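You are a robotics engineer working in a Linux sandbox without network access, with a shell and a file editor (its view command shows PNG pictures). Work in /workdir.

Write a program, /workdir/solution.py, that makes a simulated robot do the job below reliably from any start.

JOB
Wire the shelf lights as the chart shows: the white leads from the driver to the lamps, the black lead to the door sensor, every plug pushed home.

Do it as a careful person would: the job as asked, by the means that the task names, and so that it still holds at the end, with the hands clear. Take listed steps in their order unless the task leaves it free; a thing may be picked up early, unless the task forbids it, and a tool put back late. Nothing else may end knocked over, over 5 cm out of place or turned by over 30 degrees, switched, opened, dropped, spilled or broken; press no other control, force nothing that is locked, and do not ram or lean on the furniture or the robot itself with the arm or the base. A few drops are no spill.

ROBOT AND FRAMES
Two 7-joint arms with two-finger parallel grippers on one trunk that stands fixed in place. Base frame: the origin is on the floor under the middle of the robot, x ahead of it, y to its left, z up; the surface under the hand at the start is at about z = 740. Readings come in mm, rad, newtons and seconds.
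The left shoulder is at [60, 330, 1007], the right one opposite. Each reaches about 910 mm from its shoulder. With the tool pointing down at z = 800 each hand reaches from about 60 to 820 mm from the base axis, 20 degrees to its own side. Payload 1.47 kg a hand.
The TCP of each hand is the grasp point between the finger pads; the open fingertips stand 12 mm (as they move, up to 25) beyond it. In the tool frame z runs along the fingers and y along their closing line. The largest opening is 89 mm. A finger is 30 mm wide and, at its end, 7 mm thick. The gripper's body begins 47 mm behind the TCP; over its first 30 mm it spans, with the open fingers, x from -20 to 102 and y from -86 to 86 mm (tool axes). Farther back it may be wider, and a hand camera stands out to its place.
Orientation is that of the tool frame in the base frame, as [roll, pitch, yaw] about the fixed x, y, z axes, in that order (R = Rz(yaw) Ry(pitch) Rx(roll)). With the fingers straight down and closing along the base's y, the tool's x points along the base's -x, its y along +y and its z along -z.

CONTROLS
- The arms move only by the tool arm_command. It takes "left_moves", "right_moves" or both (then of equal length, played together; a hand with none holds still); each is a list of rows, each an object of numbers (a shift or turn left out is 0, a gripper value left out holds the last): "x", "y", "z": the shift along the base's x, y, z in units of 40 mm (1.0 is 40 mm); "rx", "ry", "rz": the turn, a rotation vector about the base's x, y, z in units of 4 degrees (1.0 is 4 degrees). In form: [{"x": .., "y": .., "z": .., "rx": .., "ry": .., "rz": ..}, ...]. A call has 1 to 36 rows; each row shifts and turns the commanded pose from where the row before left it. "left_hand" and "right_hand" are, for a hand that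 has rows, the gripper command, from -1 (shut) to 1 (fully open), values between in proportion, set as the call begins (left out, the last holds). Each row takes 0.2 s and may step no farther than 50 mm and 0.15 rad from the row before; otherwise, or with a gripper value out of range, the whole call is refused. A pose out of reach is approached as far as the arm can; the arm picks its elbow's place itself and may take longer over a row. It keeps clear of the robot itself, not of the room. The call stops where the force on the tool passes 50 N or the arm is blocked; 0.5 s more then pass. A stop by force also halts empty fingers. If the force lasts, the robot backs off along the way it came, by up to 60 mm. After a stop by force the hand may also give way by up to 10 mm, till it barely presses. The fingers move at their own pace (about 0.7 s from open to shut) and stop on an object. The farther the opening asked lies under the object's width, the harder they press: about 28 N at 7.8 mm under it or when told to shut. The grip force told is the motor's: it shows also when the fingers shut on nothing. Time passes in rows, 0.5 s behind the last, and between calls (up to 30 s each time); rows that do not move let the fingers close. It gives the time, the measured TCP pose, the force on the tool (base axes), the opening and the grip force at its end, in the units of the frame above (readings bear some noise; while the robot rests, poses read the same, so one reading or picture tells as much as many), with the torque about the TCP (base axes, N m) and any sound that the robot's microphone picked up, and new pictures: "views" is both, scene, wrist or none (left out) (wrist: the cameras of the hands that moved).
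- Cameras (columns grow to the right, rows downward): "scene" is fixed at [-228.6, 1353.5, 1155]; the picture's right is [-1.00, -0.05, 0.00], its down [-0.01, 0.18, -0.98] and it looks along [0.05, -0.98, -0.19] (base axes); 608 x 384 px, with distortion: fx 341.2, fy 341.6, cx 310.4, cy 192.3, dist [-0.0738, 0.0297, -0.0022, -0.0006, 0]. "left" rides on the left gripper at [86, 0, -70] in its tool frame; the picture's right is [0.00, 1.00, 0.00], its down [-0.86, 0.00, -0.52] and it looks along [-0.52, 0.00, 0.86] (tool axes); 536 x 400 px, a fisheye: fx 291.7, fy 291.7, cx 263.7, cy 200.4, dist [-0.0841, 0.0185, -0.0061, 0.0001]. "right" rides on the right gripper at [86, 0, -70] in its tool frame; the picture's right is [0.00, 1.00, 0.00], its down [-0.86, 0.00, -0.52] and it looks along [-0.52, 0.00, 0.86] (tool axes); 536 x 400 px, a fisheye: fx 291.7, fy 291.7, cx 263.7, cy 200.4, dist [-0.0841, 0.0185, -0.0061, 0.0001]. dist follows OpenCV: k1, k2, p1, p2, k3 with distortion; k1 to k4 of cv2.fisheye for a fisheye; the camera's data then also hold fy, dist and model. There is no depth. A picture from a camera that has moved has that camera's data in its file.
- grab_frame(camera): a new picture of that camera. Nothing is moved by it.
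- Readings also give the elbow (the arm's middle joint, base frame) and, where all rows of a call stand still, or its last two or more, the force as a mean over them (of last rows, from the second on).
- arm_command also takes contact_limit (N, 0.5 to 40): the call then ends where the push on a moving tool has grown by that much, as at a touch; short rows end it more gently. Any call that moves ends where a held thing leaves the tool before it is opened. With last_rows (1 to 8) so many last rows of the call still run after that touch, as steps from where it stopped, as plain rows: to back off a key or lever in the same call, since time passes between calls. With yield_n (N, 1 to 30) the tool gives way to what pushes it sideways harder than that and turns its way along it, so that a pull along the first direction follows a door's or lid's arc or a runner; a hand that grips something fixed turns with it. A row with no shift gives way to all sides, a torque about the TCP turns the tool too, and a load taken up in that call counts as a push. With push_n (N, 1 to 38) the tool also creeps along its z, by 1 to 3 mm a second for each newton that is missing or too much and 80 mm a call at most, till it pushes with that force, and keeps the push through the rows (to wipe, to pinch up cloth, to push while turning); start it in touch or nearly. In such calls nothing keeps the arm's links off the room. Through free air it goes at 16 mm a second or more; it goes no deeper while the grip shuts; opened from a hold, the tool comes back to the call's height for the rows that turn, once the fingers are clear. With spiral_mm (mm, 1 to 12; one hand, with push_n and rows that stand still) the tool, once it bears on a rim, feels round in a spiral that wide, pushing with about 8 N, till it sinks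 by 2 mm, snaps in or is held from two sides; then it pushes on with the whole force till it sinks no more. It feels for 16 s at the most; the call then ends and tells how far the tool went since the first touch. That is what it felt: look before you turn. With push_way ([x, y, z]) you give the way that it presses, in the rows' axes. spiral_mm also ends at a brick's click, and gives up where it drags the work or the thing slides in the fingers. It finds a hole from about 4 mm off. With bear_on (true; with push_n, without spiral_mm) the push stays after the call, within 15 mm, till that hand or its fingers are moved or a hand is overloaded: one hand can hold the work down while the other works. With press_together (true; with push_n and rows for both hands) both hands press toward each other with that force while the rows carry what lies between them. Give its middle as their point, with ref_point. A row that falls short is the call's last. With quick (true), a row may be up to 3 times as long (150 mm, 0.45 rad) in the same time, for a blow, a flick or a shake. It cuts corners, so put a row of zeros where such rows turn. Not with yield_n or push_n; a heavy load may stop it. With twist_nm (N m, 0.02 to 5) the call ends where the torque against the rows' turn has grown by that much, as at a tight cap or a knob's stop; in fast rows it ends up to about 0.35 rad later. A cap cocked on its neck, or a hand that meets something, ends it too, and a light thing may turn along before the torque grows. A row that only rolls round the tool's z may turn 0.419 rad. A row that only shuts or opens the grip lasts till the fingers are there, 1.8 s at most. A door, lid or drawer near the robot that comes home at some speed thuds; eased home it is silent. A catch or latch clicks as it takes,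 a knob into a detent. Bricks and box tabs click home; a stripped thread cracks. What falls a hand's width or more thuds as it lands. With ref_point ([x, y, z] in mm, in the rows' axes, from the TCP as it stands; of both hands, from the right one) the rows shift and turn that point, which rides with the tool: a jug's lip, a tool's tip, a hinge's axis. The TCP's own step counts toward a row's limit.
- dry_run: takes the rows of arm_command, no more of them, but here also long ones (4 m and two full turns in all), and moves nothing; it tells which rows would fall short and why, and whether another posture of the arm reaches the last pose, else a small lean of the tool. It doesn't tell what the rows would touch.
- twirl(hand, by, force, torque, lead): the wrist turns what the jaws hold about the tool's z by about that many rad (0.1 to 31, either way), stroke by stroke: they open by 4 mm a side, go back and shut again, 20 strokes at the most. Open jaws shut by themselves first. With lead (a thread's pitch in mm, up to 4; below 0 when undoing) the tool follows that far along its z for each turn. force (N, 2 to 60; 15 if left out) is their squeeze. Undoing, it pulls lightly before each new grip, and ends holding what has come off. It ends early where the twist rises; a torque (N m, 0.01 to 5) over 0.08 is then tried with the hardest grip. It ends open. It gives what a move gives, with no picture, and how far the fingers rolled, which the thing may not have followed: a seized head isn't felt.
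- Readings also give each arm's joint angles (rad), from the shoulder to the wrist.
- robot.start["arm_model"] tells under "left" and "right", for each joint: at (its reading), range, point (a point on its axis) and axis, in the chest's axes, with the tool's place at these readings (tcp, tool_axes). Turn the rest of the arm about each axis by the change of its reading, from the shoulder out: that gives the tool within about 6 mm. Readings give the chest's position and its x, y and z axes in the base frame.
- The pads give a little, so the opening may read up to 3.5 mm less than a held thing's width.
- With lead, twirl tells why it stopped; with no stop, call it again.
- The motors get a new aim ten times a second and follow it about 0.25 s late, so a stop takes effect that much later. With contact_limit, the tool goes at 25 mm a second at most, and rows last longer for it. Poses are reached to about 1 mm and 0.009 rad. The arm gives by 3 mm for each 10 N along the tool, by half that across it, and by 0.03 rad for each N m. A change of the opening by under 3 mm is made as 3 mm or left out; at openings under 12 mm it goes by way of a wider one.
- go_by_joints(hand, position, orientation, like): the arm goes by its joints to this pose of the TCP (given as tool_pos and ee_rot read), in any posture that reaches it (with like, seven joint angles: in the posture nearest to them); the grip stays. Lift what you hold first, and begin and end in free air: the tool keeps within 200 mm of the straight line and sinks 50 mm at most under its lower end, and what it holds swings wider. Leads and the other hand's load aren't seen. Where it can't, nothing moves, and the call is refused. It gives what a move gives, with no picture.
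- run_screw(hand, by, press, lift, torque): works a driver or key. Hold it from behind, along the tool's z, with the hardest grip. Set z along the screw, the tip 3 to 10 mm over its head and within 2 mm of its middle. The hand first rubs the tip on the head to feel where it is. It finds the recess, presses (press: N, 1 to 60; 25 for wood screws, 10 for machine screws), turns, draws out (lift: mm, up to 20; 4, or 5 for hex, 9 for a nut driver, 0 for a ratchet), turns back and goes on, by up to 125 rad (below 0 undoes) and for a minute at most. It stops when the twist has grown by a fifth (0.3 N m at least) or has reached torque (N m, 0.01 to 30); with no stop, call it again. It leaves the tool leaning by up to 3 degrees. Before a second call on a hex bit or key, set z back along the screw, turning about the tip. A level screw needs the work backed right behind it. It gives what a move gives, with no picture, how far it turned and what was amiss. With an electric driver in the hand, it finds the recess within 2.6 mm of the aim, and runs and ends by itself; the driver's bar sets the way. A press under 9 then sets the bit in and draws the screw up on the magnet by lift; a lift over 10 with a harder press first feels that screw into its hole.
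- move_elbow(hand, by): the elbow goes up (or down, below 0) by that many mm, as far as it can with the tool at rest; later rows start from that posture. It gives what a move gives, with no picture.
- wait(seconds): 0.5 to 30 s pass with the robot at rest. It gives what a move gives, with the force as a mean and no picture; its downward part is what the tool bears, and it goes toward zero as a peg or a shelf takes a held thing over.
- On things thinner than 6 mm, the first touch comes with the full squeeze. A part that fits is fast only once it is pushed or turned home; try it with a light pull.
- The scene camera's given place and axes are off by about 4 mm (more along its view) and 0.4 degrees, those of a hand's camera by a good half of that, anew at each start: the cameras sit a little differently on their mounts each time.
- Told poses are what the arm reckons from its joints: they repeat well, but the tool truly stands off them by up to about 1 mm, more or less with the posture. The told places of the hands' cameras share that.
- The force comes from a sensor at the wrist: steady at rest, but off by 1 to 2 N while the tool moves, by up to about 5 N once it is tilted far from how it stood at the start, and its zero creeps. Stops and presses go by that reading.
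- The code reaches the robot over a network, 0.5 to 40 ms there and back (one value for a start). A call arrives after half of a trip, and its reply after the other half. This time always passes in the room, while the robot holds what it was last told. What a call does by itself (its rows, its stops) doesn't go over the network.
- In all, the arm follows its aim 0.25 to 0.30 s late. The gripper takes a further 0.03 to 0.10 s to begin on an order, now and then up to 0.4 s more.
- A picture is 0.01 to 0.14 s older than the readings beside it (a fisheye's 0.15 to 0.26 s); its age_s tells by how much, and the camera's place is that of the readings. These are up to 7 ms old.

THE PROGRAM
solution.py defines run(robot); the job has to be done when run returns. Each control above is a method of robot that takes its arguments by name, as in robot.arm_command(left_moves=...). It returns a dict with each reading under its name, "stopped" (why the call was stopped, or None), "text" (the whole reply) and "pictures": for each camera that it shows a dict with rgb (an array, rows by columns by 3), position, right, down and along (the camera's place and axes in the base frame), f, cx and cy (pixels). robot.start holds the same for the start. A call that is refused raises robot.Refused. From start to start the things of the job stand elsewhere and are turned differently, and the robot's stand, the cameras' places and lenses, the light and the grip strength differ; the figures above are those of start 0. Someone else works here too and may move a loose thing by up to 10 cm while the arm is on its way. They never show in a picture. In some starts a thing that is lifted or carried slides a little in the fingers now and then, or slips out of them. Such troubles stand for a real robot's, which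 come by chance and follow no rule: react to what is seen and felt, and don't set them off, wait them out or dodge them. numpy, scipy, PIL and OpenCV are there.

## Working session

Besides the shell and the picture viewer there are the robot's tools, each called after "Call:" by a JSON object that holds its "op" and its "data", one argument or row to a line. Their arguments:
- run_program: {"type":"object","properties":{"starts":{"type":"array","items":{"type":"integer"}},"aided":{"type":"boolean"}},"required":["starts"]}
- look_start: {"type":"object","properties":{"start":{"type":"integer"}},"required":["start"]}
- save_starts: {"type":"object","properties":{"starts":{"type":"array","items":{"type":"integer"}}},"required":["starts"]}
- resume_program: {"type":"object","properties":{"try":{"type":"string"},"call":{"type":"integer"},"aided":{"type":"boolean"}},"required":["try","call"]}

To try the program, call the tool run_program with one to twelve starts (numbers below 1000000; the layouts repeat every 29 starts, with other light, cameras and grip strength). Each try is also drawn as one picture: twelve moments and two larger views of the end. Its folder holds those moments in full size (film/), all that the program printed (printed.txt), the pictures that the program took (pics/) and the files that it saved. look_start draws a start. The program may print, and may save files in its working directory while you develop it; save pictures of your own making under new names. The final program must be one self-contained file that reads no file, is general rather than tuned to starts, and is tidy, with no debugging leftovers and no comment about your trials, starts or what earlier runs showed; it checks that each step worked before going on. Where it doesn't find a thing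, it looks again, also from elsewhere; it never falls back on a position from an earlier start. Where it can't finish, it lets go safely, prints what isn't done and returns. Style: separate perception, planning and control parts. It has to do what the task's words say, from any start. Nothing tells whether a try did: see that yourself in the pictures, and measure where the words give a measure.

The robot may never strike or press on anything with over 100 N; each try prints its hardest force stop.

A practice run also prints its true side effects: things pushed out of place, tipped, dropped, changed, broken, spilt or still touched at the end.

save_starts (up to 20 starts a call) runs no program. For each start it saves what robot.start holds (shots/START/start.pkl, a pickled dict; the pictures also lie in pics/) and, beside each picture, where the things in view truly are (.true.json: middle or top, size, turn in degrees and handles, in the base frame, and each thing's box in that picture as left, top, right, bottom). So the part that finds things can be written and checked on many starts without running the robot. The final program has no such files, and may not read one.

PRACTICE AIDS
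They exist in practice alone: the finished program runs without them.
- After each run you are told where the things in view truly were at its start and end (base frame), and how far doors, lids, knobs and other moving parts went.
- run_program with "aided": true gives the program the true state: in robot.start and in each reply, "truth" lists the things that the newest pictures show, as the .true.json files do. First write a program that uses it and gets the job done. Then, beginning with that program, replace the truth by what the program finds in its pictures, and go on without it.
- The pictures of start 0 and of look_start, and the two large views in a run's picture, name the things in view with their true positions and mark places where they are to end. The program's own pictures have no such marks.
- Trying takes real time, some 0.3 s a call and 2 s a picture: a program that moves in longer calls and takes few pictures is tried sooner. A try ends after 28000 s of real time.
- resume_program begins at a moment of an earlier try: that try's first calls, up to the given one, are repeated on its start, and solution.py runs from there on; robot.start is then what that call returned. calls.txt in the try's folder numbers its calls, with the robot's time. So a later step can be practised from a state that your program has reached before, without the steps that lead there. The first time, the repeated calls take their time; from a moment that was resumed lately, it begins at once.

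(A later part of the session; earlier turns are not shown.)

```bash
cd /workdir && sed -n 260,720p solution.py
```

```text
    teal = np.zeros(points.shape[:2], bool)
    for view in views:
        rgb, inside = view.warp(points)
        red, green, blue = np.moveaxis(blur(rgb, 1), -1, 0)
        teal |= inside & (np.minimum(green, blue) - red > 0.15 * green + 5)
    teal = ndimage.binary_opening(teal, np.ones((3, 7)))
    x, y, _ = points[teal.argmax(0), np.arange(teal.shape[1])][teal.any(0)].T
    if len(x) < 250:
        return None

    def off_line(slope):
        return np.abs(x - slope * y - np.median(x - slope * y))

    slope = max(np.arange(-0.4, 0.4, 0.005), key=lambda s: (off_line(s) < 4).sum())
    on_edge, near_edge = off_line(slope) < 4, off_line(slope) < 25
    if on_edge.sum() < 150:
        return None
    slope, offset = np.polyfit(y[on_edge], x[on_edge], 1)
    middle = (y[near_edge].min() + y[near_edge].max()) / 2
    return Board(np.array([offset + slope * middle, middle, TABLE_Z]), -np.arctan(slope))


def hole_places(face, step):
    """(row, column) of what looks like sockets in a picture of the units' faces."""
    radius = np.hypot(*np.mgrid[-24:25, -24:25]) * step
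    looks = (radius > 3.1, radius > 2.1, (radius > 2.0) & (radius < 3.0))
    match = np.max([cv2.matchTemplate(face, blur(look.astype(np.float32), 2), cv2.TM_CCOEFF_NORMED)
                    for look in looks], 0)
    match = np.pad(match, 24)
    match[:104] = 0             # up there are the labels
    return np.argwhere((match > 0.6) & (match == ndimage.maximum_filter(match, 201)))


def places_under_words(face, step):
    """(row, column) under light words on a dark unit, on which a socket may not show."""
    face = blur(face, 1.5)
    strokes = face > 1.18 * cv2.morphologyEx(face, cv2.MORPH_OPEN, np.ones((13, 13)))
    words, _ = ndimage.label(ndimage.binary_opening(ndimage.binary_closing(strokes, np.ones((3, 21))), np.ones((9, 9))))
    return [((rows.start + rows.stop) // 2 + int(LABEL_RISE / step), (columns.start + columns.stop) // 2)
            for rows, columns in ndimage.find_objects(words) if (columns.stop - columns.start) * step > 25]


def socket_sightings(view, board):
    """The sockets in a view from the front: (position, likeness of its label to each name, weight)."""
    step = 0.25
    corner = board.point(0, board.left_of(view.position) + 215, SOCKET_RISE + 36)
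    points = grid(corner, -step * UP, -step * board.leftward, 224, 1720)
    face = view.warp(points)[0].mean(2)
    sightings = []
    for places, weight in ((hole_places(face, step), 1.0), (places_under_words(face, step), 0.02)):
        for row, column in places:
            if 104 <= row < 224 and 100 <= column < 1620:
                middle, columns = row - int(LABEL_RISE / step), np.s_[column - 90:column + 91]
                label = ink_of(face[middle - 28:middle + 29, columns] - face[middle + 30:middle + 42, columns].mean(0))
                position = view.at_height(points[row, column], TABLE_Z + SOCKET_RISE - HOLE_SAG)
                sightings.append((position, {name: likeness(label, name) for name in PORTS + LOADS}, weight))
    return sightings


def find_sockets(views, strip):
    """The board with all its named sockets, or None if one of them does not show."""
    seen = {name: [] for name in PORTS + LOADS}
    for view in views:
        for position, reading, weight in socket_sightings(view, strip):
            name = max(reading, key=reading.get)
            if reading[name] > 0.3 and abs(strip.before(position)) < 15:
                aside = (position - view.position) @ strip.leftward
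                seen[name].append((position, weight * reading[name] / (1 + (aside / 80) ** 2) ** 2))
    if not all(seen.values()):
        return None
    places = {}
    for name, sightings in seen.items():
        best = max(sightings, key=lambda s: s[1])[0]
        positions, weights = zip(*(s for s in sightings if np.linalg.norm(s[0] - best) < 8))
        places[name] = np.average(positions, 0, weights)
    x, y, _ = np.array(list(places.values())).T
    slope, offset = np.polyfit(y, x, 1)
    if np.abs(x - slope * y - offset).max() > 5 or np.diff(np.sort(y)).min() < 30:
        return None
    middle = (y.min() + y.max()) / 2
    board = Board(np.array([offset + slope * middle, middle, TABLE_Z]), -np.arctan(slope))
    board.sockets = {name: board.point(0, board.left_of(p), SOCKET_RISE) for name, p in places.items()}
    return board


def chart_layout(scale):
    """The chart's two columns of four grey boxes: their image, and each box's window in it."""
    boxes = [(left, top, left + width, top + 0.73) for left, width in ((0.2, 1.46), (5.74, 2.23))
             for top in np.arange(4) + 0.25]
    windows = [np.s_[top:bottom, left:right]
               for left, top, right, bottom in np.rint(np.multiply(boxes, scale)).astype(int)]
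    image = np.zeros((round(4.25 * scale), round(8.15 * scale)), np.float32)
    for window in windows:
        image[window] = 1
    return image, windows


def chart_boxes(view, board):
    """The ink in each box of the leaning chart, column by column; None if no chart shows."""
    slope_up = board.inward * np.cos(0.95) + UP * np.sin(0.95)
    corner = board.point(-245, board.left_of(view.position) + 480, 133) + 170 * slope_up
    grey = view.warp(grid(corner, -2 * slope_up, -2 * board.leftward, 210, 480))[0].mean(2).clip(1, None)
    paper = cv2.morphologyEx(blur(grey, 1), cv2.MORPH_CLOSE, np.ones((29, 29), np.uint8))
    shaded = np.clip(np.log(paper / grey), 0.05, 0.35)
    layout, _ = chart_layout(27)
    tries = []
    for turn, scale in itertools.product(range(-9, 10, 3), (0.88, 0.94, 1.0, 1.06, 1.12)):
        to_picture = np.vstack([cv2.getRotationMatrix2D((240, 105), turn, scale), [0, 0, 1]])
        upright = cv2.warpPerspective(shaded, to_picture, shaded.shape[::-1], flags=cv2.WARP_INVERSE_MAP)
        _, match, _, (x, y) = cv2.minMaxLoc(cv2.matchTemplate(upright, layout, cv2.TM_CCOEFF_NORMED))
        tries.append((match, to_picture @ [[1, 0, x], [0, 1, y], [0, 0, 1]]))
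    to_picture = max(tries, key=lambda t: t[0])[1].astype(np.float32)
    try:
        _, to_picture[:2] = cv2.findTransformECC(layout, shaded, to_picture[:2].copy(), cv2.MOTION_AFFINE)
        match, to_picture = cv2.findTransformECC(layout, shaded, to_picture, cv2.MOTION_HOMOGRAPHY)
    except cv2.error:
        return None
    if match < 0.7:
        return None
    fine, windows = chart_layout(4 * 27)
    cells = grid((-0.375, -0.375), (0, 0.25), (0.25, 0), *fine.shape)
    column, row = np.moveaxis(cv2.perspectiveTransform(cells, to_picture)[..., None], -2, 0)
    grey = blur(view.warp(corner - 2 * row * slope_up - 2 * column * board.leftward)[0].mean(2), 1)
    insides = [grey[window][12:-12, 7:-7] for window in windows]
    levels = [np.percentile(inside, [2, 75]) for inside in insides]
    return [np.clip((fill - inside) / (fill - dark + 1e-6), 0, 1) for inside, (dark, fill) in zip(insides, levels)]


def last_letter(ink):
    return ink[:, int(0.775 * ink.shape[1]):]


def read_chart(views, board):
    """{driver port: load} as the chart shows it; None if it can't be read for sure."""
    words = [PORTS] * 4 + [[name[-1] for name in LOADS]] * 4
    scores = []
    for inks in filter(None, (chart_boxes(view, board) for view in views)):
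        inks = inks[:4] + [last_letter(ink) for ink in inks[4:]]
        scores.append([[likeness(ink, word) for word in choice] for ink, choice in zip(inks, words)])
    if not scores:
        return None
    columns = []
    for names, score in zip((PORTS, LOADS), np.split(np.mean(scores, 0), 2)):
        totals = sorted((score[range(4), order].sum(), order) for order in itertools.permutations(range(4)))
        (second, _), (best, order) = totals[-2:]
        if best < 1.5 or best - second < 0.25:
            return None
        columns.append([names[k] for k in order])
    return dict(zip(*columns))


# =============================================================================
# Perception: the leads
# =============================================================================

@dataclass
class Plug:
    front: np.ndarray           # middle of the body's front face
    heading: float
    socket: str = None          # the socket that its pin is in
    pitch: float = 0.0          # nose up

    @classmethod
    def about(cls, grip, heading, pitch=0.0):
        return cls(grip + GRIP_BACK * direction(heading, pitch), wrap(heading), pitch=pitch)

    @classmethod
    def lying(cls, grip, heading, pitch=0.0):
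        """A plug on the table: flat, or tipped back over its body's rear edge."""
        height = PLUG_RADIUS + (BODY_LENGTH - GRIP_BACK) * np.sin(pitch)
        return cls.about(at_z(grip, TABLE_Z + height), heading, pitch)

    def back(self, distance):
        return self.front - distance * direction(self.heading, self.pitch)

    @property
    def grip(self):
        return self.back(GRIP_BACK)

    @property
    def tail(self):
        return self.back(BODY_LENGTH + RELIEF_LENGTH)

    @property
    def perched(self):
        """Whether it rests on a raised cord, where its place is too unsure to aim it at a socket."""
        return self.socket is None and self.grip[2] > TABLE_Z + 2 * PLUG_RADIUS


@dataclass(eq=False)
class Lead:
    colour: str
    plugs: list
    cord: np.ndarray            # evenly spaced points from the first plug's tail to the second's
    seen: bool = True           # or only foreseen
    doubt: float = 0.0          # over 1 where the pictures don't show it plainly

    def cord_from(self, end):
        return self.cord[::-1] if end else self.cord

    def bows_left(self, end):
        """Whether the cord bows from this end to the left, as from the right end of a U."""
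        x, y, _ = np.diff(self.cord_from(end)[::3], axis=0).T
        return wrap(np.diff(np.arctan2(y, x))).sum() < 0

    def plug_spheres(self, end):
        """Rows (x, y, z, radius) that fill a plug."""
        plug = self.plugs[end]
        body = [(*plug.back(d), PLUG_RADIUS) for d in (3, 10, 17, 23)]
        return np.array(body + [(*plug.back(d), 3.0) for d in (2 - PIN_LENGTH[self.colour], -4, 30, 35)])

    def spheres_beyond(self, end, first):
        """Rows that fill the lead from a cord point, counted from one end, on to the other end."""
        return np.vstack([np.insert(self.cord_from(end)[first:], 3, CORD_RADIUS, 1), self.plug_spheres(1 - end)])

    def spheres(self):
        return np.vstack([self.plug_spheres(0), self.spheres_beyond(0, 0)])


def colour_maps(view, points, step):
    """Per grid point: how much it stands out as white and as black (0 to 1), and if wood is round it."""
    rgb, inside = view.warp(points)
    rgb = blur(rgb, 0.6 / step).clip(0, 255)
    ground = cv2.medianBlur(rgb.astype(np.uint8), int(22 / step) * 2 + 1) + np.float32(5)
    wood = inside & (ground[..., 0] > 1.12 * ground[..., 2])
    usual_red, _, usual_blue = np.median(ground[wood], 0) if wood.any() else (255, 255, 255)
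    wood &= ground[..., 0] > 0.4 * usual_red
    red, _, blue = np.moveaxis((rgb + 5) / ground, -1, 0)
    lighter = (rgb[..., 2] + 5) / np.maximum(ground[..., 2], 0.85 * usual_blue) - 1.08
    greyer = np.log(blue / red) + 0.6 * np.maximum(1 - red, 0) - 0.08
    glare = cv2.dilate(np.clip((rgb[..., 2] / usual_blue - 1.25) / 0.25, 0, 1), np.ones((int(3 / step),) * 2))
    window = np.ones((int(9 / step),) * 2)
    maps = {colour: np.clip(contrast / np.maximum(least, 0.9 * cv2.dilate(blur(contrast, 1 / step), window)), 0, 1)
            for colour, contrast, least in (("white", lighter, 0.45), ("black", greyer * wood * (1 - glare), 0.24))}
    return maps, inside, wood


def find_mount_turns(left, right, board):
    """The cameras' turns (tool axes) that make their views of the flat-lying leads agree."""
    points = grid(board.point(20, 180, CORD_RADIUS + 2), -board.inward, -board.leftward, 220, 360)
    first, second = (colour_maps(view, points, 1.0)[0]["white"].astype(np.float32) for view in (left, right))
    _, match, _, (column, row) = cv2.minMaxLoc(cv2.matchTemplate(second, first[10:-10, 10:-10], cv2.TM_CCOEFF_NORMED))
    apart = (points[row, column] - points[10, 10]) * (match > 0.6)
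    return [np.cross(-UP, share * apart) / (view.tcp[2] - TABLE_Z) @ view.tool_axes
            for view, share in ((left, 0.5), (right, -0.5))]


class Space:
    """How white and how black the space before the board looks, as several views agree on it."""
    ROWS, COLUMNS, LEVELS, LEVEL_STEP = 400, 1200, 14, 4.0

    def __init__(self, views, board):
        self.board = board
        self.origin = board.point(-15, self.COLUMNS / 2, CORD_RADIUS)
        self.steps = np.array([-board.inward, -board.leftward, self.LEVEL_STEP * UP])
        points = grid(self.origin, self.steps[0], self.steps[1], self.ROWS, self.COLUMNS)
        total = np.zeros((self.LEVELS, self.ROWS, self.COLUMNS, 3), np.float32)
        self.bench = np.zeros((self.ROWS, self.COLUMNS), bool)
        for view in views:
            maps, inside, wood = colour_maps(view, points, 1.0)
            self.bench |= wood
            sharpness = (300 / np.linalg.norm(points - view.position, axis=-1)) ** 3
            weight = sharpness * (inside & ~view.behind_fingers(points))
            layers = np.dstack([np.log(maps["white"] + 0.1) * weight,
                                np.log(maps["black"] + 0.1) * weight, weight]).astype(np.float32)
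            row, column, height = self.cell(view.position)
            for level in range(self.LEVELS):
                scale = 1 - level / height
                shrink = np.array([[scale, 0, column * (1 - scale)], [0, scale, row * (1 - scale)]])
                total[level] += cv2.warpAffine(layers, shrink, (self.COLUMNS, self.ROWS))
        agreed = np.exp((total[..., :2] + 0.01 * np.log(0.3)) / (total[..., 2:] + 0.01)) - 0.1
        self.looks = {"white": agreed[..., 0].copy(), "black": agreed[..., 1].copy()}

    def cell(self, points):
        """(row, column, level) of points."""
        return (points - self.origin) @ np.linalg.inv(self.steps)

    def sample(self, colour, points):
        row, column, level = np.moveaxis(self.cell(points), -1, 0)
        return ndimage.map_coordinates(self.looks[colour], [level, row, column], order=1, mode="nearest")


@functools.cache
def plug_pattern():
    """Places (ahead of the body's front, aside) with weights: plus on a plug, minus round it."""
    patches = [((-25.5, -0.5), (0.5, 2.5), 0.2), ((-48, -27), (0.5, 1.5), 0.3),
               ((-25.5, -21.5), (4.5, 5.5), 0.3), ((-20.5, -5.5), (3.5, 5.5), 0.3), ((-4.5, -0.5), (3.5, 5.5), 0.2),
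               ((-25.5, -0.5), (7.5, 10.5), -0.6), ((0.5, 4.5), (3.5, 5.5), -0.2), ((-30.5, -26.5), (4.5, 6.5), -0.3),
               ((17, 26), (0.5, 2.5), -0.15)]
    pattern = []
    for (rear, front), (inner, outer), weight in patches:
        places = list(itertools.product(np.arange(rear, front + 0.1), np.arange(inner, outer + 0.1), (-1, 1)))
        pattern += [(ahead, sign * aside, weight / len(places)) for ahead, aside, sign in places]
    return np.array(pattern).T


def pattern_on(plug):
    """The pattern's points laid on a plug, and their weights."""
    ahead, aside, weights = plug_pattern()
    return plug.back(-ahead[:, None]) + aside[:, None] * direction(plug.heading + np.pi / 2), weights


def fit_plug(sample, guess):
    """The plug near a guess, as high and as pitched, that best fits what sample(points) tells; and how well."""
    def plug(change):
        x, y, turn = change
        return Plug.about(guess.grip + [x, y, 0], guess.heading + turn / 20, guess.pitch)

    def misfit(change):
        points, weights = pattern_on(plug(change))
        return -sample(points) @ weights

    fit = minimize(misfit, np.zeros(3), method="Nelder-Mead",
                   options={"initial_simplex": 1.5 * np.eye(4, 3, -1), "xatol": 0.05})
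    return plug(fit.x), -fit.fun


def loose_plugs(space, colour):
    """What looks like plugs lying on the table or on cords: (plug, likeness), the likeliest first."""
    headings, levels = np.radians(np.arange(-180, 180, 10)), (1, 4, 7)
    looks = [cv2.resize(space.looks[colour][level], None, fx=0.5, fy=0.5, interpolation=cv2.INTER_AREA)
             for level in levels]
    scores = []
    for heading in headings:
        points, weights = pattern_on(Plug.about(space.origin, heading))
        rows, columns, _ = np.rint(space.cell(points) / 2).astype(int).T + 24
        kernel = np.zeros((49, 49), np.float32)
        np.add.at(kernel, (rows, columns), weights)
        scores.append([cv2.filter2D(look, -1, kernel, borderType=cv2.BORDER_CONSTANT) for look in looks])
    score, turn = np.max(scores, 0) * space.bench[::2, ::2], np.argmax(scores, 0)
    score[:, :int(space.cell(space.board.point(8, 0))[0] / 2)] = 0
    sample, found = functools.partial(space.sample, colour), []
    for k, row, column in np.argwhere((score > 0.33) & (score == ndimage.maximum_filter(score, (1, 5, 5)))):
        grip = space.origin + [2 * row + 0.5, 2 * column + 0.5, levels[k]] @ space.steps
        heading = headings[turn[k, row, column]]
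        if k == 0:
            guesses = [(Plug.about(grip, heading), 0.0), (Plug.lying(grip, heading, TIPPED_PITCH), 0.03)]
        else:
            guesses = [(Plug.about(grip, heading), 0.12)] if space.board.before(grip) > 45 else []
        for guess, rarity in guesses:
            plug, likeness = fit_plug(sample, guess)
            found.append((plug, likeness - rarity))
    distinct = []
    for plug, likeness in sorted(found, key=lambda f: -f[1]):
        covered = [other.back(d) for other, _ in distinct for d in range(0, 45, 11)]
        if all(np.linalg.norm((plug.back(BODY_LENGTH / 2) - place)[:2]) > 10 for place in covered):
            distinct.append((plug, likeness))
    return distinct


def find_plug_near(view, guess, colour):
    """The plug that a close view shows about where one is expected, and how plainly."""
    step, corner = 0.5, guess.grip - [60, 60, 0]
    looks = colour_maps(view, grid(corner, (step, 0, 0), (0, step, 0), 241, 241), step)[0][colour]

    def sample(points):
        return ndimage.map_coordinates(looks, (view.at_height(points, corner[2]) - corner).T[:2] / step, order=1)

    guesses = [Plug.about(guess.grip + d * direction(guess.heading), guess.heading, guess.pitch) for d in (-4, 0, 4)]
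    return max((fit_plug(sample, near) for near in guesses), key=lambda fit: fit[1])


def socket_filling(space, name, colour):
    """How much it looks as if a plug of this colour stood out of a socket, from 0 to 1."""
    board = space.board
    points = grid(board.sockets[name] - 21 * board.inward - 2 * board.leftward, -board.inward, board.leftward, 20, 5)
    return space.sample(colour, points).mean()


def bend_cost(turn):
    """Cords bow gently; a kink is rare."""
    return 2.5 * np.log1p((turn / 0.42) ** 2)


def most_promising(states, costs):
    """Which of the ways (x, y, z, heading) to follow on: cheap ones, but not all alike."""
    def kinds(chosen, sizes):
        return np.floor(states[chosen] / sizes).astype(int) @ 1024 ** np.arange(4)

    chosen = np.argsort(costs)[:20 * TRACE_WIDTH]
    chosen = chosen[np.sort(np.unique(kinds(chosen, (2, 2, 4, 0.15)), return_index=True)[1])]
    groups = kinds(chosen, (12, 12, 24, 0.6))
    order = np.argsort(groups, kind="stable")
    rank = np.arange(len(order)) - np.searchsorted(groups[order], groups[order])
    return chosen[order][np.argsort(costs[chosen[order]] + 0.3 * rank)[:TRACE_WIDTH]]


def cord_ways(space, colour, plug, halves=1):
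    """Ways the cord may run from a plug, for half or all of its length: (paths, last headings, costs)."""
    turns = np.array([0.0, 0.07, 0.15, 0.25, 0.4, 0.7, 1.3])
    turns, climbs = (a.ravel() for a in np.meshgrid(np.append(turns, -turns[1:]), [0, -1.5, 1.5, -3.5, 3.5]))
    shape_cost = bend_cost(turns) + 0.05 * np.abs(climbs)
    stride = CORD_LENGTH / 2 / TRACE_STEPS
    level = np.sqrt(stride ** 2 - climbs ** 2)
    looks, limits = space.looks[colour], np.array(space.looks[colour].shape)[[1, 2, 0]] - 1
    floor = TABLE_Z + CORD_RADIUS
    paths = plug.tail + np.arange(-2, 3)[:, None, None] * direction(plug.heading + np.pi / 2)
    headings, costs = np.full(len(paths), plug.heading + np.pi), np.zeros(len(paths))
    for count in range(halves * TRACE_STEPS):
        aims = headings[:, None] + turns
        steps = np.stack(np.broadcast_arrays(level * np.cos(aims), level * np.sin(aims), climbs), -1)
        ends = paths[:, -1, None] + steps
        likely_top = floor + 2 + (plug.tail[2] - floor) * np.exp(-(count * stride / (1.6 * DROOP_LENGTH)) ** 2)
        totals = (costs[:, None] + shape_cost + 0.02 * np.maximum(ends[..., 2] - likely_top, 0)
                  + 2 * np.maximum(floor - 1 - ends[..., 2], 0))
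        cells = np.rint(space.cell(np.stack([ends - steps / 2, ends]))).astype(int).clip(0, limits)
        missing = (1 - looks[cells[..., 2], cells[..., 0], cells[..., 1]]).sum(0)
        ends, aims, totals = ends.reshape(-1, 3), aims.ravel(), (totals + missing).ravel()
        kept = most_promising(np.column_stack([ends, wrap(aims)]), totals + 4 * missing.ravel())
        paths = np.concatenate([paths[kept // len(turns)], ends[kept, None]], 1)
        headings, costs = aims[kept], totals[kept]
    return paths, headings, costs


def far_plug(space, colour, plug):
    """Where the lead's other plug has to be, going by the cord alone."""
    paths, headings, costs = cord_ways(space, colour, plug, halves=2)
    tail, heading = paths[costs.argmin(), -1], headings[costs.argmin()]
    return Plug.lying(tail + (BODY_LENGTH + RELIEF_LENGTH - GRIP_BACK) * direction(heading), heading)


def join_halves(first, second):
    """The best whole cord out of the ways from two plugs, and its cost."""
    (paths_a, headings_a, costs_a), (paths_b, headings_b, costs_b) = first, second
    gap = paths_b[None, :, -1] - paths_a[:, None, -1]
    along = gap[..., 0] * np.cos(headings_a)[:, None] + gap[..., 1] * np.sin(headings_a)[:, None]
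    aside = np.sqrt(np.maximum((gap ** 2).sum(-1) - along ** 2, 0))
    turn = wrap(headings_a[:, None] + np.pi - headings_b)
    costs = costs_a[:, None] + costs_b + 0.4 * np.maximum(np.abs(along) - 5, 0) + 0.4 * aside + bend_cost(turn)
    a, b = np.unravel_index(costs.argmin(), costs.shape)
    return np.vstack([paths_a[a], paths_b[b, ::-1]]), costs[a, b]


def pairings(items, count):
    """All ways to take so many pairs out of the items."""
    if count == 0:
        yield []
        return
    for first, second in itertools.combinations(range(len(items)), 2):
        for rest in pairings(items[first + 1:second] + items[second + 1:], count - 1):
            yield [(items[first], items[second])] + rest


def novelty(plugs, earlier):
    """A cost for a pair of plugs that lies unlike any lead that was there before."""
    if not earlier:
        return 6 * abs(wrap(plugs[0].heading - plugs[1].heading))
    return min(sum(0.12 * min(np.linalg.norm(plug.grip - old.grip), 60) for plug, old in zip(pair, lead.plugs))
               for lead in earlier for pair in (plugs, plugs[::-1]))


def possible_plugs(space, colour, count):
    """(plug, likeness) for what may be the plugs of so many leads; hidden ones are sought along the cords."""
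    board = space.board
    seated = [(Plug(place, board.heading, name), min(2.0, 5 * socket_filling(space, name, colour)))
              for name, place in board.sockets.items() if colour_for(name) == colour]
    found = sorted((f for f in seated + loose_plugs(space, colour) if f[1] > 0.42), key=lambda f: -f[1])[:2 * count + 2]
    plain = [plug for plug, likeness in found if likeness > 0.6]
    if len(plain) < 2 * count:
        found += [(far, 0.4) for far in (far_plug(space, colour, plug) for plug in plain)
```

```bash
cd /workdir && sed -n 720,1080p solution.py
```

```text
        found += [(far, 0.4) for far in (far_plug(space, colour, plug) for plug in plain)
                  if all(np.linalg.norm((far.grip - plug.grip)[:2]) > 30 for plug in plain)]
    return found


def find_leads(space, colour, count, earlier):
    """The leads of a colour, or None if they can't all be made out."""
    found = possible_plugs(space, colour, count)
    halves = [cord_ways(space, colour, plug) for plug, _ in found]
    leads, costs = {}, {}
    for a, b in itertools.combinations(range(len(found)), 2):
        plugs = [found[a][0], found[b][0]]
        cord, cost = join_halves(halves[a], halves[b])
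        doubt = max(cost / 45 * (count > 1), 0.5 / min(found[a][1], found[b][1]))
        leads[a, b] = Lead(colour, plugs, cord, doubt=doubt)
        costs[a, b] = min(cost, 90) + novelty(plugs, earlier) - 150 * (found[a][1] + found[b][1])
    best = min(pairings(list(range(len(found))), count), key=lambda pairs: sum(map(costs.get, pairs)), default=None)
    return best and [leads[pair] for pair in best]


# =============================================================================
# Planning
# =============================================================================

@dataclass
class Step:
    """One end of a lead is taken, at its plug or at its cord, and brought somewhere."""
    lead: Lead
    end: int
    target: Plug                # where that end's plug is to be
    cord_point: int = None      # where the cord is taken, if the plug can't be

    @property
    def plug(self):
        return self.lead.plugs[self.end]

    def hold(self):
        """Where the fingers close, and the heading that they close across."""
        if self.cord_point is None:
            return self.plug.grip, self.plug.heading
        ahead, place, behind = self.lead.cord_from(self.end)[self.cord_point + np.array([-2, 0, 2])]
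        return place, np.arctan((ahead - behind)[1] / ((ahead - behind)[0] + 1e-9))

    def way(self):
        """Where the fingers close, and where they open again."""
        place = self.hold()[0]
        return place, place + self.target.grip - self.plug.grip

    def hand(self):
        return min(SIDES, key=lambda side: stretch(side, self.way()))


def stretch(side, points):
    return max(np.linalg.norm(point[:2] - SHOULDER[side]) for point in points)


def hindrance(place, heading, spheres, doubt):
    """The cost of what lies where the fingers come down, its place known to within doubt.

    They may land on a flat cord. A raised one needs more room than a plug does: the
    knuckles are wider, and a plug lifted under it hooks it.
    """
    offset = spheres[:, :3] - place
    raised = np.clip((spheres[:, 2] - TABLE_Z - 10) / 20, 0, 1)
    along = np.abs(offset @ direction(heading)) - FINGER_WIDTH / 2 - 18 * raised
    across = np.abs(offset @ direction(heading + np.pi / 2)) - PICK_OPENING / 2 - FINGER_THICKNESS - 6 * raised
    gaps = np.hypot(along.clip(0), across.clip(0)) + np.maximum(along, across).clip(None, 0) - spheres[:, 3]
    flat = spheres[:, 2] + spheres[:, 3] < TABLE_Z + 12.5
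    return float((np.where(flat, 1.0, BLOCKED) * expit((1 - gaps) / doubt)).max())


def expected_lead(colour, plugs):
    """A lead whose cord bows between these plugs as a springy cord does."""
    t = np.linspace(0, 1, 60)[:, None]
    a, b = (plug.tail for plug in plugs)
    short, long = 0.0, CORD_LENGTH
    for _ in range(8):
        handle = (short + long) / 2
        c, d = (plug.tail - handle * direction(plug.heading) for plug in plugs)
        curve = (1 - t) ** 3 * a + 3 * t * (1 - t) ** 2 * c + 3 * t * t * (1 - t) * d + t ** 3 * b
        run = np.append(0, np.linalg.norm(np.diff(curve, axis=0), axis=1).cumsum())
        short, long = (handle, long) if run[-1] < CORD_LENGTH else (short, handle)
    marks = np.linspace(0, run[-1], 2 * TRACE_STEPS + 2)
    floor = TABLE_Z + CORD_RADIUS
    sag = np.exp(-(marks / DROOP_LENGTH) ** 2)
    cord = [np.interp(marks, run, curve[:, 0]), np.interp(marks, run, curve[:, 1]),
            floor + (a[2] - floor) * sag + (b[2] - floor) * sag[::-1]]
    return Lead(colour, plugs, np.transpose(cord), seen=False)


def trailing(plug, leader):
    """How a loose plug lies once its lead's other plug has been brought to a new place."""
    away = at_z(plug.grip - leader.grip, 0)
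    grip = plug.grip - away * max(0, 1 - FREE_SPAN / (np.linalg.norm(away) + 1e-9))
    x, y, _ = grip - leader.back(300)
    return Plug.lying(grip, plug.heading + 0.35 * wrap(np.arctan2(y, x) - plug.heading))


def outcome(step):
    """What the lead is expected to look like after a step."""
    other = step.lead.plugs[1 - step.end]
    other = other if other.socket else trailing(other, step.target)
    return expected_lead(step.lead.colour, [other, step.target] if step.end else [step.target, other])


class Planner:
    """Finds the order of work that leaves the fingers the most room; white leads come first."""

    def __init__(self, board, wiring, missed=(), detours=0):
        self.board = board
        self.partner = {**wiring, **{load: port for port, load in wiring.items()}}
        self.missed = missed    # places where the fingers have failed to get a hold
        self.detours = detours  # steps since a plug last went home
        self.finished = {}
        self.plugging = functools.cache(self._plugging)
        self.crowding = functools.cache(self._crowding)
        self.best_order = functools.cache(self._best_order)

    def seated(self, name):
        return Plug(self.board.sockets[name], self.board.heading, name)

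    def has_room(self, step):
        """Whether the hand can take hold without meeting the units."""
        place, heading = step.hold()
        turn = heading - self.board.heading
        needed = FINGER_WIDTH / 2 * abs(np.cos(turn)) + KNUCKLE_SPAN * abs(np.sin(turn))
        return bool(step.plug.socket) or self.board.before(place) > needed

    def effort(self, step):
        """The cost of a step, leaving the other leads aside."""
        (place, heading), way = step.hold(), step.way()
        cost = np.linalg.norm(way[1] - way[0]) / 300 + BLOCKED * (stretch(step.hand(), way) > REACH)
        cost += max(0, np.linalg.norm(step.lead.plugs[1 - step.end].grip - step.target.grip) - FREE_SPAN) / 50
        cost += 3 * sum(np.linalg.norm(place - miss) < 12 for miss in self.missed)
        if step.plug.socket:
            return cost
        cost += BLOCKED * (not self.has_room(step) or self.board.before(place) < LOOKING_ROOM)
        cost += BLOCKED * (abs(wrap(heading - self.board.heading)) > WIDEST_TURN)
        cost += BLOCKED / 2 * (step.plug.perched and step.target.socket is not None)
        own = step.lead.spheres_beyond(step.end, (step.cord_point or 0) + 10)
        return cost + hindrance(place, heading, own, 1.5 if step.lead.seen else 7)

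    def crossing(self, step, other_end):
        """The cost of bringing a plug over its lead's other end, which ties a loop."""
        spread = (other_end - step.target.grip) @ self.board.leftward
        return BLOCKED * expit((30 - (spread if step.lead.bows_left(step.end) else -spread)) / 8)

    def _plugging(self, lead, end, name):
        """The step that plugs an end in, its effort, and the lead afterwards."""
        step = Step(lead, end, self.seated(name))
        cost, other = self.effort(step), lead.plugs[1 - end]
        if other.socket:
            names = frozenset((name, other.socket))
            return step, cost, self.finished.get(names) or self.finished.setdefault(names, outcome(step))
        cost += self.crossing(step, other.grip) + self.crossing(step, self.board.sockets[self.partner[name]])
        return step, cost, outcome(step)

    def _crowding(self, lead, end, other):
        plug = lead.plugs[end]
        return hindrance(plug.grip, plug.heading, other.spheres, 1.5 if lead.seen and other.seen else 7)

    def choices(self, leads):
        taken = {plug.socket for lead in leads for plug in lead.plugs}
        unfinished = [lead for lead in leads if not all(plug.socket for plug in lead.plugs)]
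        for lead in [lead for lead in unfinished if lead.colour == "white"] or unfinished:
            for end, plug in enumerate(lead.plugs):
                other = lead.plugs[1 - end].socket
                for name, partner in self.partner.items():
                    fits = partner == other if other else partner not in taken
                    if fits and not plug.socket and name not in taken and colour_for(name) == lead.colour:
                        yield lead, end, name

    def _best_order(self, leads):
        """The cheapest way to plug in all loose ends: its cost, and (cost, lead's number, step) for each."""
        best = (np.inf, [])
        for lead, end, name in self.choices(leads):
            step, cost, after = self.plugging(lead, end, name)
            cost += sum(self.crowding(lead, end, other) for other in leads if other is not lead)
            if cost < best[0]:
                later, steps = self.best_order(tuple(after if other is lead else other for other in leads))
                if cost + 0.97 * later < best[0]:
                    best = (cost + 0.97 * later, [(cost, leads.index(lead), step)] + steps)
        return best if best[1] else (0.0, [])

    def detour_cost(self, step, leads):
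        """The cost of a step that leaves a plug on the table, with all the work after it."""
        others = np.vstack([lead.spheres for lead in leads if lead is not step.lead])
        cost = self.effort(step) + self.crossing(step, step.lead.plugs[1 - step.end].grip)
        if not step.plug.socket:
            cost += hindrance(*step.hold(), others, 1.5)
        cost += hindrance(step.way()[1], step.target.heading, others, 4)
        after = outcome(step)
        return cost + self.best_order(tuple(after if lead is step.lead else lead for lead in leads))[0]

    def moves_aside(self, lead, end):
        """Steps that lay a plug down elsewhere."""
        other = lead.plugs[1 - end]
        for before, aside in itertools.product((65, 110, 160), range(-140, 141, 35)):
            grip = self.board.point(before, self.board.left_of(lead.plugs[end].grip) + aside)
            if 60 < np.linalg.norm((grip - other.grip)[:2]) < FREE_SPAN or aside == 0:
                yield Step(lead, end, trailing(Plug.lying(grip, self.board.heading), other))

    def drags(self, lead, end, leads):
        """Steps that draw a plug out of a tight place by its cord; the farther, the longer it has been stuck."""
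        plug = lead.plugs[end]
        others = np.vstack([other.spheres for other in leads if other is not lead])
        holds = [Step(lead, end, plug, point) for point in range(3, TRACE_STEPS)]
        hold = min(holds, key=lambda step: self.effort(step) + hindrance(*step.hold(), others, 3)
                   + 0.08 * step.cord_point + 0.1 * max(0, step.hold()[0][2] - TABLE_Z - 10))
        x, y, _ = hold.hold()[0] - plug.grip
        for turn, length in itertools.product((-1.2, -0.6, 0, 0.6, 1.2), (45, 80)):
            way = np.arctan2(y, x) + turn
            grip = plug.grip + (length + 25 * min(self.detours, 3)) * direction(way)
            heading = plug.heading + 0.4 * wrap(way + np.pi - plug.heading)
            step = Step(lead, end, Plug.lying(grip, heading), hold.cord_point)
            if all(45 < self.board.before(place) < WORK_DEPTH for place in (step.target.tail, grip, step.way()[1])):
                yield step

    def best_move_aside(self, lead, end, leads, side=None):
        return min(self.moves_aside(lead, end), key=lambda step: self.detour_cost(step, leads)
                   + BLOCKED * (stretch(side or step.hand(), step.way()) > REACH))

    def misplaced(self, leads):
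        """{socket: (lead, end)} of the plugs that can't stay where they are."""
        holder = {plug.socket: (lead, end) for lead in leads for end, plug in enumerate(lead.plugs) if plug.socket}
        return {name: (lead, end) for name, (lead, end) in holder.items()
                if lead.plugs[1 - end].socket not in (None, self.partner[name])
                or holder.get(self.partner[name], (lead,))[0] is not lead}

    def next_step(self, leads, home):
        """What to do now, or None if all is done; home lists the sockets known to be home, oldest first."""
        wrong = self.misplaced(leads)
        if wrong:
            newest = max(wrong, key=lambda name: home.index(name) if name in home else len(home))
            return self.best_move_aside(*wrong[newest], leads)
        cost, order = self.best_order(leads)
        if not order:
            return next((Step(lead, end, plug) for lead in leads for end, plug in enumerate(lead.plugs)
                         if plug.socket not in home), None)
        options = [(cost, order[0][2])]
        for step_cost, number, step in sorted(order, key=lambda entry: -entry[0])[:2]:
            if step_cost > DETOUR:
                lead = leads[number]
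                end = min((0, 1), key=lambda e: np.linalg.norm(lead.plugs[e].grip - step.plug.grip))
                for detour in [*self.moves_aside(lead, end), *self.drags(lead, end, leads)]:
                    extra = DETOUR * (1 + 0.15 * self.detours + (detour.cord_point is not None))
                    options.append((extra + self.detour_cost(detour, leads), detour))
        options = [option for option in options if self.has_room(option[1])]
        if not options:
            raise Trouble("the hands have no room to take the next plug")
        return min(options, key=lambda option: option[0])[1]


# =============================================================================
# Control: the arms
# =============================================================================

def hand_axes(heading=0.0, pitch=0.0, camera_ahead=True):
    """Tool axes with the fingers down, closing across the heading, leant forward by pitch."""
    upright = np.diag([1.0, -1.0, -1.0] if camera_ahead else [-1.0, 1.0, -1.0])
    return Rotation.from_euler("yz", [-pitch, heading]).as_matrix() @ upright


def camera_pose(place, axes):
    """The tool pose that brings the hand's camera to this place."""
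    return place - axes @ CAMERA_PLACE, axes


def row(shift=(0, 0, 0), turn=(0, 0, 0)):
    values = [*(np.asarray(shift) / 40), *(np.degrees(turn) / 4)]
    return dict(zip(("x", "y", "z", "rx", "ry", "rz"), map(float, values)))


class Arms:
    """Moves in mm and rad, and the latest readings."""

    def __init__(self, robot):
        self.robot = robot
        self.state = robot.start
        self.mounts = {side: Mount() for side in SIDES}
        self.sounds = []

    def position(self, side):
        return np.array(self.state[side + "_tool_pos"], float)

    def axes(self, side):
        return Rotation.from_euler("xyz", self.state[side + "_ee_rot"]).as_matrix()

    def opening(self, side):
        return self.state[side + "_grip_width"]

    def heard(self, sound, since):
        return any(sound in sounds for sounds in self.sounds[since:])

    def picture(self, side):
        """What the hand's camera shows after the last move; of a dim camera, many frames are added up."""
        picture, level = self.state["pictures"][side], self.robot.start["pictures"][side]["rgb"].mean()
        if level > DIM_LEVEL:
            return picture
        count = min(MOST_FRAMES, round((DIM_LEVEL / level) ** 2))
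        frames = [self.robot.grab_frame(camera=side)["pictures"][side]["rgb"] for _ in range(count)]
        return {**picture, "rgb": brightened(frames, level)}

    def view(self, side):
        return View(self.picture(side), self.mounts[side])

    def views(self, pictures):
        return [View(picture, self.mounts[side]) for side, picture in pictures]

    def command(self, rows, openings=None, look=False, **options):
        """Plays rows per hand, in as many calls as it takes; says whether they ran to the end."""
        length = max(map(len, rows.values()))
        for side, opening in (openings or {}).items():
            options[side + "_hand"] = min(1.0, 2 * opening / FULL_OPENING - 1)
        for first in range(0, length, 36):
            for side, own in rows.items():
                options[side + "_moves"] = (own + [row()] * (length - len(own)))[first:first + 36]
            if look and first + 36 >= length:
                options["views"] = "wrist"
            self.state = self.robot.arm_command(**options)
            self.sounds.append(self.state.get("heard") or "")
            if self.state["stopped"]:
                return False
        return True

    def rows_through(self, side, poses, stride):
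        rows = []
        position, axes = self.position(side), self.axes(side)
        for next_position, next_axes in poses:
            shift = next_position - position
            turn = Rotation.from_matrix(next_axes @ axes.T).as_rotvec()
            count = int(max(np.linalg.norm(shift) / stride, np.linalg.norm(turn) / 0.14)) + 1
            rows += [row(shift / count, turn / count)] * count
            position, axes = next_position, next_axes
        return rows

    def move(self, routes, openings=None, look=False, stride=45):
        """Takes each hand through its poses (position, axes), and makes up for a miss at the last."""
        for tolerance in (3, 8):
            rows = {side: self.rows_through(side, poses, stride) + [row()] * (2 if look else 1)
                    for side, poses in routes.items()}
            if not self.command(rows, openings, look):
                raise Trouble(f"a move was stopped: {self.state['stopped']}")
            if all(np.linalg.norm(self.position(side) - poses[-1][0]) < tolerance for side, poses in routes.items()):
                return
            routes = {side: poses[-1:] for side, poses in routes.items()}
        raise Trouble("a hand fell short")

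    def shift(self, side, by, **options):
        self.move({side: [(self.position(side) + by, self.axes(side))]}, **options)

    def feel(self, side, position, axes):
        """Creeps to a pose, slowly at the last, and stops at a touch; says whether it touched."""
        way = position - self.position(side)
        last = way * min(0.9, 14 / (np.linalg.norm(way) + 1e-9))
        rows = self.rows_through(side, [(position - last, axes)], 5) + [row(last / 6)] * 6
        return not self.command({side: rows}, contact_limit=3)

    def push(self, side, way, force, **options):
        self.command({side: [row()] * round(force / 3)}, push_n=force, push_way=[float(v) for v in way], **options)
```

```bash
cd /workdir && sed -n 1080,1409p solution.py
```

```text
    def set_opening(self, side, opening):
        self.command({side: [row()] * 4}, {side: opening})

    def get_clear(self):
        """Opens both hands and lifts them off the work, as far as they will go."""
        for side in SIDES:
            with contextlib.suppress(Trouble, self.robot.Refused):
                self.set_opening(side, max(self.opening(side), PICK_OPENING))
                self.shift(side, max(0, TRAVEL_Z - self.position(side)[2]) * UP, stride=20)

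    def turn_cameras_ahead(self):
        """Rolls both hands by half a turn, the way their last joints allow."""
        rows = {}
        for side, sense in (("left", -1), ("right", 1)):
            way = sense * np.sign(self.state[side + "_joint angles"][6])
            rows[side] = [row(turn=way * np.pi / 8 * UP)] * 8
        self.command(rows)


# =============================================================================
# Control: looking round
# =============================================================================

def look_from(arms, board, before, lefts, rise, pitch, camera_ahead):
    """Brings both hands' cameras to places over the bench; their pictures."""
    axes = hand_axes(board.heading, np.radians(pitch), camera_ahead)
    arms.move({side: [camera_pose(board.point(before, left, rise), axes)] for side, left in zip(SIDES, lefts)},
              dict.fromkeys(SIDES, FULL_OPENING), look=True)
    return [(side, arms.picture(side)) for side in SIDES]


def search_strip(arms):
    strip = find_strip([arms.view(side) for side in SIDES])
    for ahead in (380, 480, 280):
        if strip is None:
            arms.move({side: [(np.array([ahead, SHOULDER[side][1] * 0.7, 1100.0]), hand_axes(0, 0.3, False))]
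                       for side in SIDES}, look=True)
            strip = find_strip([arms.view(side) for side in SIDES])
    if strip is None:
        raise Trouble("the strip with the driver and the lamps was not found")
    return strip


def survey_board(arms):
    """The board with its sockets, and the wiring that the chart asks for."""
    strip = search_strip(arms)
    board = wiring = None
    chart_pictures, socket_pictures = [], []
    for nearer, aside in ((0, 0), (20, 45), (-15, -45)):
        if wiring is None:
            chart_pictures = look_from(arms, strip, 40 - nearer, (140 + aside, aside - 140), 340, 25, False)
        if board is None:
            for lefts in ((250 + aside, aside - 20), (30 + aside, aside - 250)):
                socket_pictures += look_from(arms, strip, 130 - nearer / 2, lefts, 155, 28, False)
            for side in SIDES:
                own = [picture for hand, picture in socket_pictures + chart_pictures if hand == side]
                arms.mounts[side].shift = find_mount_shift(own, arms.opening(side))
            board = find_sockets(arms.views(socket_pictures), strip)
        if wiring is None:
            views = arms.views(chart_pictures)
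            wiring = next(filter(None, (read_chart(some, strip) for some in (views, views[:1], views[1:]))), None)
    if board is None or wiring is None:
        raise Trouble("the chart could not be read" if board else "not all sockets were found")
    return board, wiring


def face_leads(arms, board):
    """Turns the cameras to the hands' far side, as the work needs them, and makes their views agree."""
    upright = hand_axes(board.heading, 0, False)
    arms.move({side: [(board.point(160, left, 260), upright)] for side, left in zip(SIDES, (200, -200))})
    arms.turn_cameras_ahead()
    views = arms.views(look_from(arms, board, 90, (140, -140), 340, 12, True))
    arms.mounts["left"].turn, arms.mounts["right"].turn = find_mount_turns(*views, board)


def survey_leads(arms, board, wiring, earlier):
    """All leads as they lie now; where they don't show plainly, it looks from more places."""
    pictures, leads = [], None
    for before, rise, pitch, wide, narrow in ((90, 340, 12, 280, 90), (170, 270, 25, 360, -20), (40, 300, 0, 200, 130)):
        for lefts in ((wide, -narrow), (narrow, -wide)):
            pictures += look_from(arms, board, before, lefts, rise, pitch, True)
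        space = Space(arms.views(pictures), board)
        found = [find_leads(space, colour, sum(colour_for(port) == colour for port in wiring),
                            [lead for lead in earlier if lead.colour == colour]) for colour in PIN_LENGTH]
        if all(found):
            leads = tuple(itertools.chain(*found))
            if max(lead.doubt for lead in leads) < 1:
                break
    if leads is None:
        raise Trouble("not all leads could be made out")
    return leads


# =============================================================================
# Control: handling the plugs
# =============================================================================

class Hand:
    """One hand at work on one end of a lead."""

    def __init__(self, arms, side, board):
        self.arms, self.side, self.board = arms, side, board
        self.rise = GRIP_RISE   # from what it holds up to the TCP

    @property
    def position(self):
        return self.arms.position(self.side)

    def hover(self, place, heading):
        """Comes to stand over a place, with the other hand out of the way."""
        other, axes = SIDES[self.side == "left"], hand_axes(heading)
        parked = np.array([300.0, 1.5 * SHOULDER[other][1], 1020.0]), hand_axes()
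        self.arms.move({self.side: [(at_z(place, TRAVEL_Z), axes), (place + HOVER_RISE * UP, axes)], other: [parked]},
                       {self.side: PICK_OPENING}, look=True)

    def close_on(self, place, heading, width, pitch=0.0):
        """Lets the fingers down over a thing of this width, and shuts them on it."""
        axes = hand_axes(heading, pitch)
        rise = GRIP_RISE + 9 * np.sin(pitch)
        if pitch:
            self.arms.move({self.side: [(place - (rise + 35) * axes[:, 2], axes)]})
        self.arms.feel(self.side, place - rise * axes[:, 2], axes)
        self.rise = (place - self.position) @ axes[:, 2]
        if self.rise > rise + 4.5:
            raise NoHold("something is in the fingers' way")
        self.arms.set_opening(self.side, 0)
        if not width - 3.5 < self.arms.opening(self.side) < width + 1:
            raise NoHold(f"the fingers closed to {self.arms.opening(self.side)} mm")

    def take_plug(self, plug, colour):
        """Takes a plug so that it lies square in the fingers, also one that rests nose up."""
        self.hover(plug.grip, plug.heading)
        if plug.socket:
            self.close_on(plug.back(GRIP_BACK + 3), plug.heading, 2 * PLUG_RADIUS)
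            return
        near, likeness = find_plug_near(self.arms.view(self.side), plug, colour)
        if likeness < 0.45 or np.linalg.norm(near.grip - plug.grip) > 10:
            raise NoHold("the plug isn't where it was seen")
        self.close_on(Plug.lying(near.grip, near.heading, near.pitch).grip, near.heading, 2 * PLUG_RADIUS, near.pitch)

    def take_cord(self, place, heading):
        place = at_z(place, TABLE_Z + PLUG_RADIUS)
        self.hover(place, heading)
        self.close_on(place, heading, 2 * CORD_RADIUS + 0.5)

    def check_hold(self):
        if abs(self.arms.opening(self.side) - 2 * PLUG_RADIUS) > 1.5:
            raise Trouble("the plug has slipped")

    def carry(self, place, heading):
        """Lifts the plug over the other leads and brings it over a place."""
        self.arms.move({self.side: [(at_z(self.position, CARRY_Z), self.arms.axes(self.side))]}, stride=20)
        self.arms.move({self.side: [(at_z(place, CARRY_Z), hand_axes(heading))]}, stride=25)
        self.check_hold()

    def lay_down(self, plug):
        self.carry(plug.grip, plug.heading)
        self.arms.feel(self.side, plug.grip + (self.rise + 0.5) * UP, hand_axes(plug.heading))

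    def drag(self, by):
        """Draws the cord along just over the table; says whether it came freely."""
        self.arms.shift(self.side, 5 * UP)
        rows = self.arms.rows_through(self.side, [(self.position + by, self.arms.axes(self.side))], 5)
        return self.arms.command({self.side: rows}, contact_limit=4)

    def draw_back(self, distance):
        """Backs the plug straight away from the sockets, to this distance before them."""
        by = max(0, distance + GRIP_BACK - self.board.before(self.position))
        self.arms.move({self.side: [(self.position - by * self.board.inward, hand_axes(self.board.heading))]}, stride=6)

    def press(self, force, **options):
        self.check_hold()
        self.arms.push(self.side, self.board.inward, force, **options)

    def push_in(self, force):
        """Pushes the plug whose pin stands at a socket's mouth; says whether it snapped home.

        A pin that slides in under a light push is pushed straight on; any other feels for the hole first.
        """
        start, since = self.position, len(self.arms.sounds)

        def depth():
            return (self.position - start) @ self.board.inward

        def snapped():
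            return self.arms.heard("snap", since)

        self.press(8)
        if depth() > 1.3:
            self.press(force)
        if not snapped():
            self.press(force, spiral_mm=5)
            if snapped() or depth() > 4.2:
                self.press(force)
        return snapped()

    def plug_in(self, target, colour):
        """Carries the held plug to a socket and pushes it home; says whether that worked."""
        axes, inward, pin = hand_axes(target.heading), self.board.inward, PIN_LENGTH[colour]
        home = target.grip + self.rise * UP
        self.carry(home - (pin + 31) * inward, target.heading)
        self.arms.move({self.side: [(home - (pin + 31) * inward, axes)]}, stride=25)
        for higher, force in ((0, SEATING_PUSH), (3, SEATING_PUSH + 4)):
            self.arms.move({self.side: [(home - (pin + 14) * inward + higher * UP, axes)]}, stride=12)
            self.check_hold()
            if self.arms.feel(self.side, home + higher * UP, axes) and self.push_in(force):
                return True
            self.draw_back(pin + 14)
        self.draw_back(pin + 31)
        return False

    def touches_board(self):
        """Whether the fingers may bear on the sockets' face, and so have stopped the plug short."""
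        return self.board.before(self.position) < FINGER_WIDTH / 2 + 2

    def let_go(self):
        self.arms.set_opening(self.side, PICK_OPENING)
        clear = self.position - max(0, GRIP_BACK + 13 - self.board.before(self.position)) * self.board.inward
        axes = self.arms.axes(self.side)
        self.arms.move({self.side: [(clear, axes), (at_z(clear, TRAVEL_Z - 30), axes)]})

    def give_up(self):
        """Leaves whatever is still held on the table, and gets clear."""
        if 1.5 < self.arms.opening(self.side) < PICK_OPENING - 3 and self.position[2] > TABLE_Z + 40:
            with contextlib.suppress(Trouble):
                self.draw_back(60)
                low = at_z(self.position, TABLE_Z + PLUG_RADIUS + self.rise + 1)
                self.arms.feel(self.side, low, self.arms.axes(self.side))
        self.let_go()


# =============================================================================
# The job
# =============================================================================

class Job:
    """Looks, plans and acts by turns, and keeps track of what has been done."""

    def __init__(self, arms):
        self.arms = arms
        self.board = self.wiring = None
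        self.leads = ()         # as last seen, or as foreseen after the last step
        self.home = []          # sockets whose plug is known to be home, oldest first
        self.missed = []        # places where the fingers have failed to get a hold
        self.detours = 0        # steps since a plug last went home
        self.quiet_since = 0    # the first call whose sounds are not yet accounted for

    def look(self):
        """Brings the knowledge of the leads up to date; a pop that nothing explains puts all plugs in doubt."""
        since = len(self.arms.sounds)
        self.leads = survey_leads(self.arms, self.board, self.wiring, self.leads)
        filled = {plug.socket for lead in self.leads for plug in lead.plugs}
        popped = self.arms.heard("pop", self.quiet_since)
        self.home = [] if popped and filled >= set(self.home) else [name for name in self.home if name in filled]
        self.quiet_since = since

    def carry_out(self, step, hand, planner):
        """Does a step; returns what was done, which may be less than was planned."""
        lead, plug, target = step.lead, step.plug, step.target
        if step.cord_point is not None:
            hand.take_cord(*step.hold())
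            if not hand.drag(at_z(target.grip - plug.grip, 0)):
                self.home.clear()       # the tug may have loosened any of them
            return step
        hand.take_plug(plug, lead.colour)
        if plug.socket and plug.socket == target.socket:
            hand.press(SEATING_PUSH)
            self.home.append(plug.socket)
            return step
        if plug.socket:
            hand.draw_back(PIN_LENGTH[lead.colour] + 31)
        if target.socket:
            if hand.plug_in(target, lead.colour):
                if not hand.touches_board():
                    self.home.append(target.socket)
                return step
            step = planner.best_move_aside(lead, step.end, self.leads, hand.side)
        hand.lay_down(step.target)
        return step

    def advance(self):
        """Looks, plans and does one step; says whether nothing was left to do."""
        self.look()
        planner = Planner(self.board, self.wiring, self.missed, self.detours)
        step = planner.next_step(self.leads, self.home)
        if step is None:
            return True
        hand = Hand(self.arms, step.hand(), self.board)
        try:
            done = self.carry_out(step, hand, planner)
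        except Trouble as trouble:
            if isinstance(trouble, NoHold):
                self.missed.append(step.hold()[0])
            hand.give_up()
            raise
        self.leads = tuple(outcome(done) if lead is done.lead else lead for lead in self.leads)
        self.detours = 0 if done.target.socket else self.detours + 1
        hand.let_go()
        return False

    def work(self):
        """Reads the chart, then goes on step by step till every plug is home."""
        self.board, self.wiring = survey_board(self.arms)
        face_leads(self.arms, self.board)
        for _ in range(MOST_STEPS):
            try:
                if self.advance():
                    return
            except (Trouble, self.arms.robot.Refused) as trouble:
                print(f"Looking again: {trouble}")
                self.arms.get_clear()
        raise Trouble("too many steps did not work out")

    def undone(self):
        """The sockets that are not known to hold the right plug, pushed home."""
        wrong = Planner(self.board, self.wiring).misplaced(self.leads) if self.leads else {}
        return [name for name in PORTS + LOADS if name not in self.home or name in wrong]


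def run(robot):
    arms = Arms(robot)
    job = Job(arms)
    try:
        job.work()
    except Exception as error:
        arms.get_clear()
        print(f"Stopped: {error}. Not done or not checked: {', '.join(job.undone()) or 'the last look'}.")
    else:
        print("All leads are wired as the chart shows, and every plug is home.")
```

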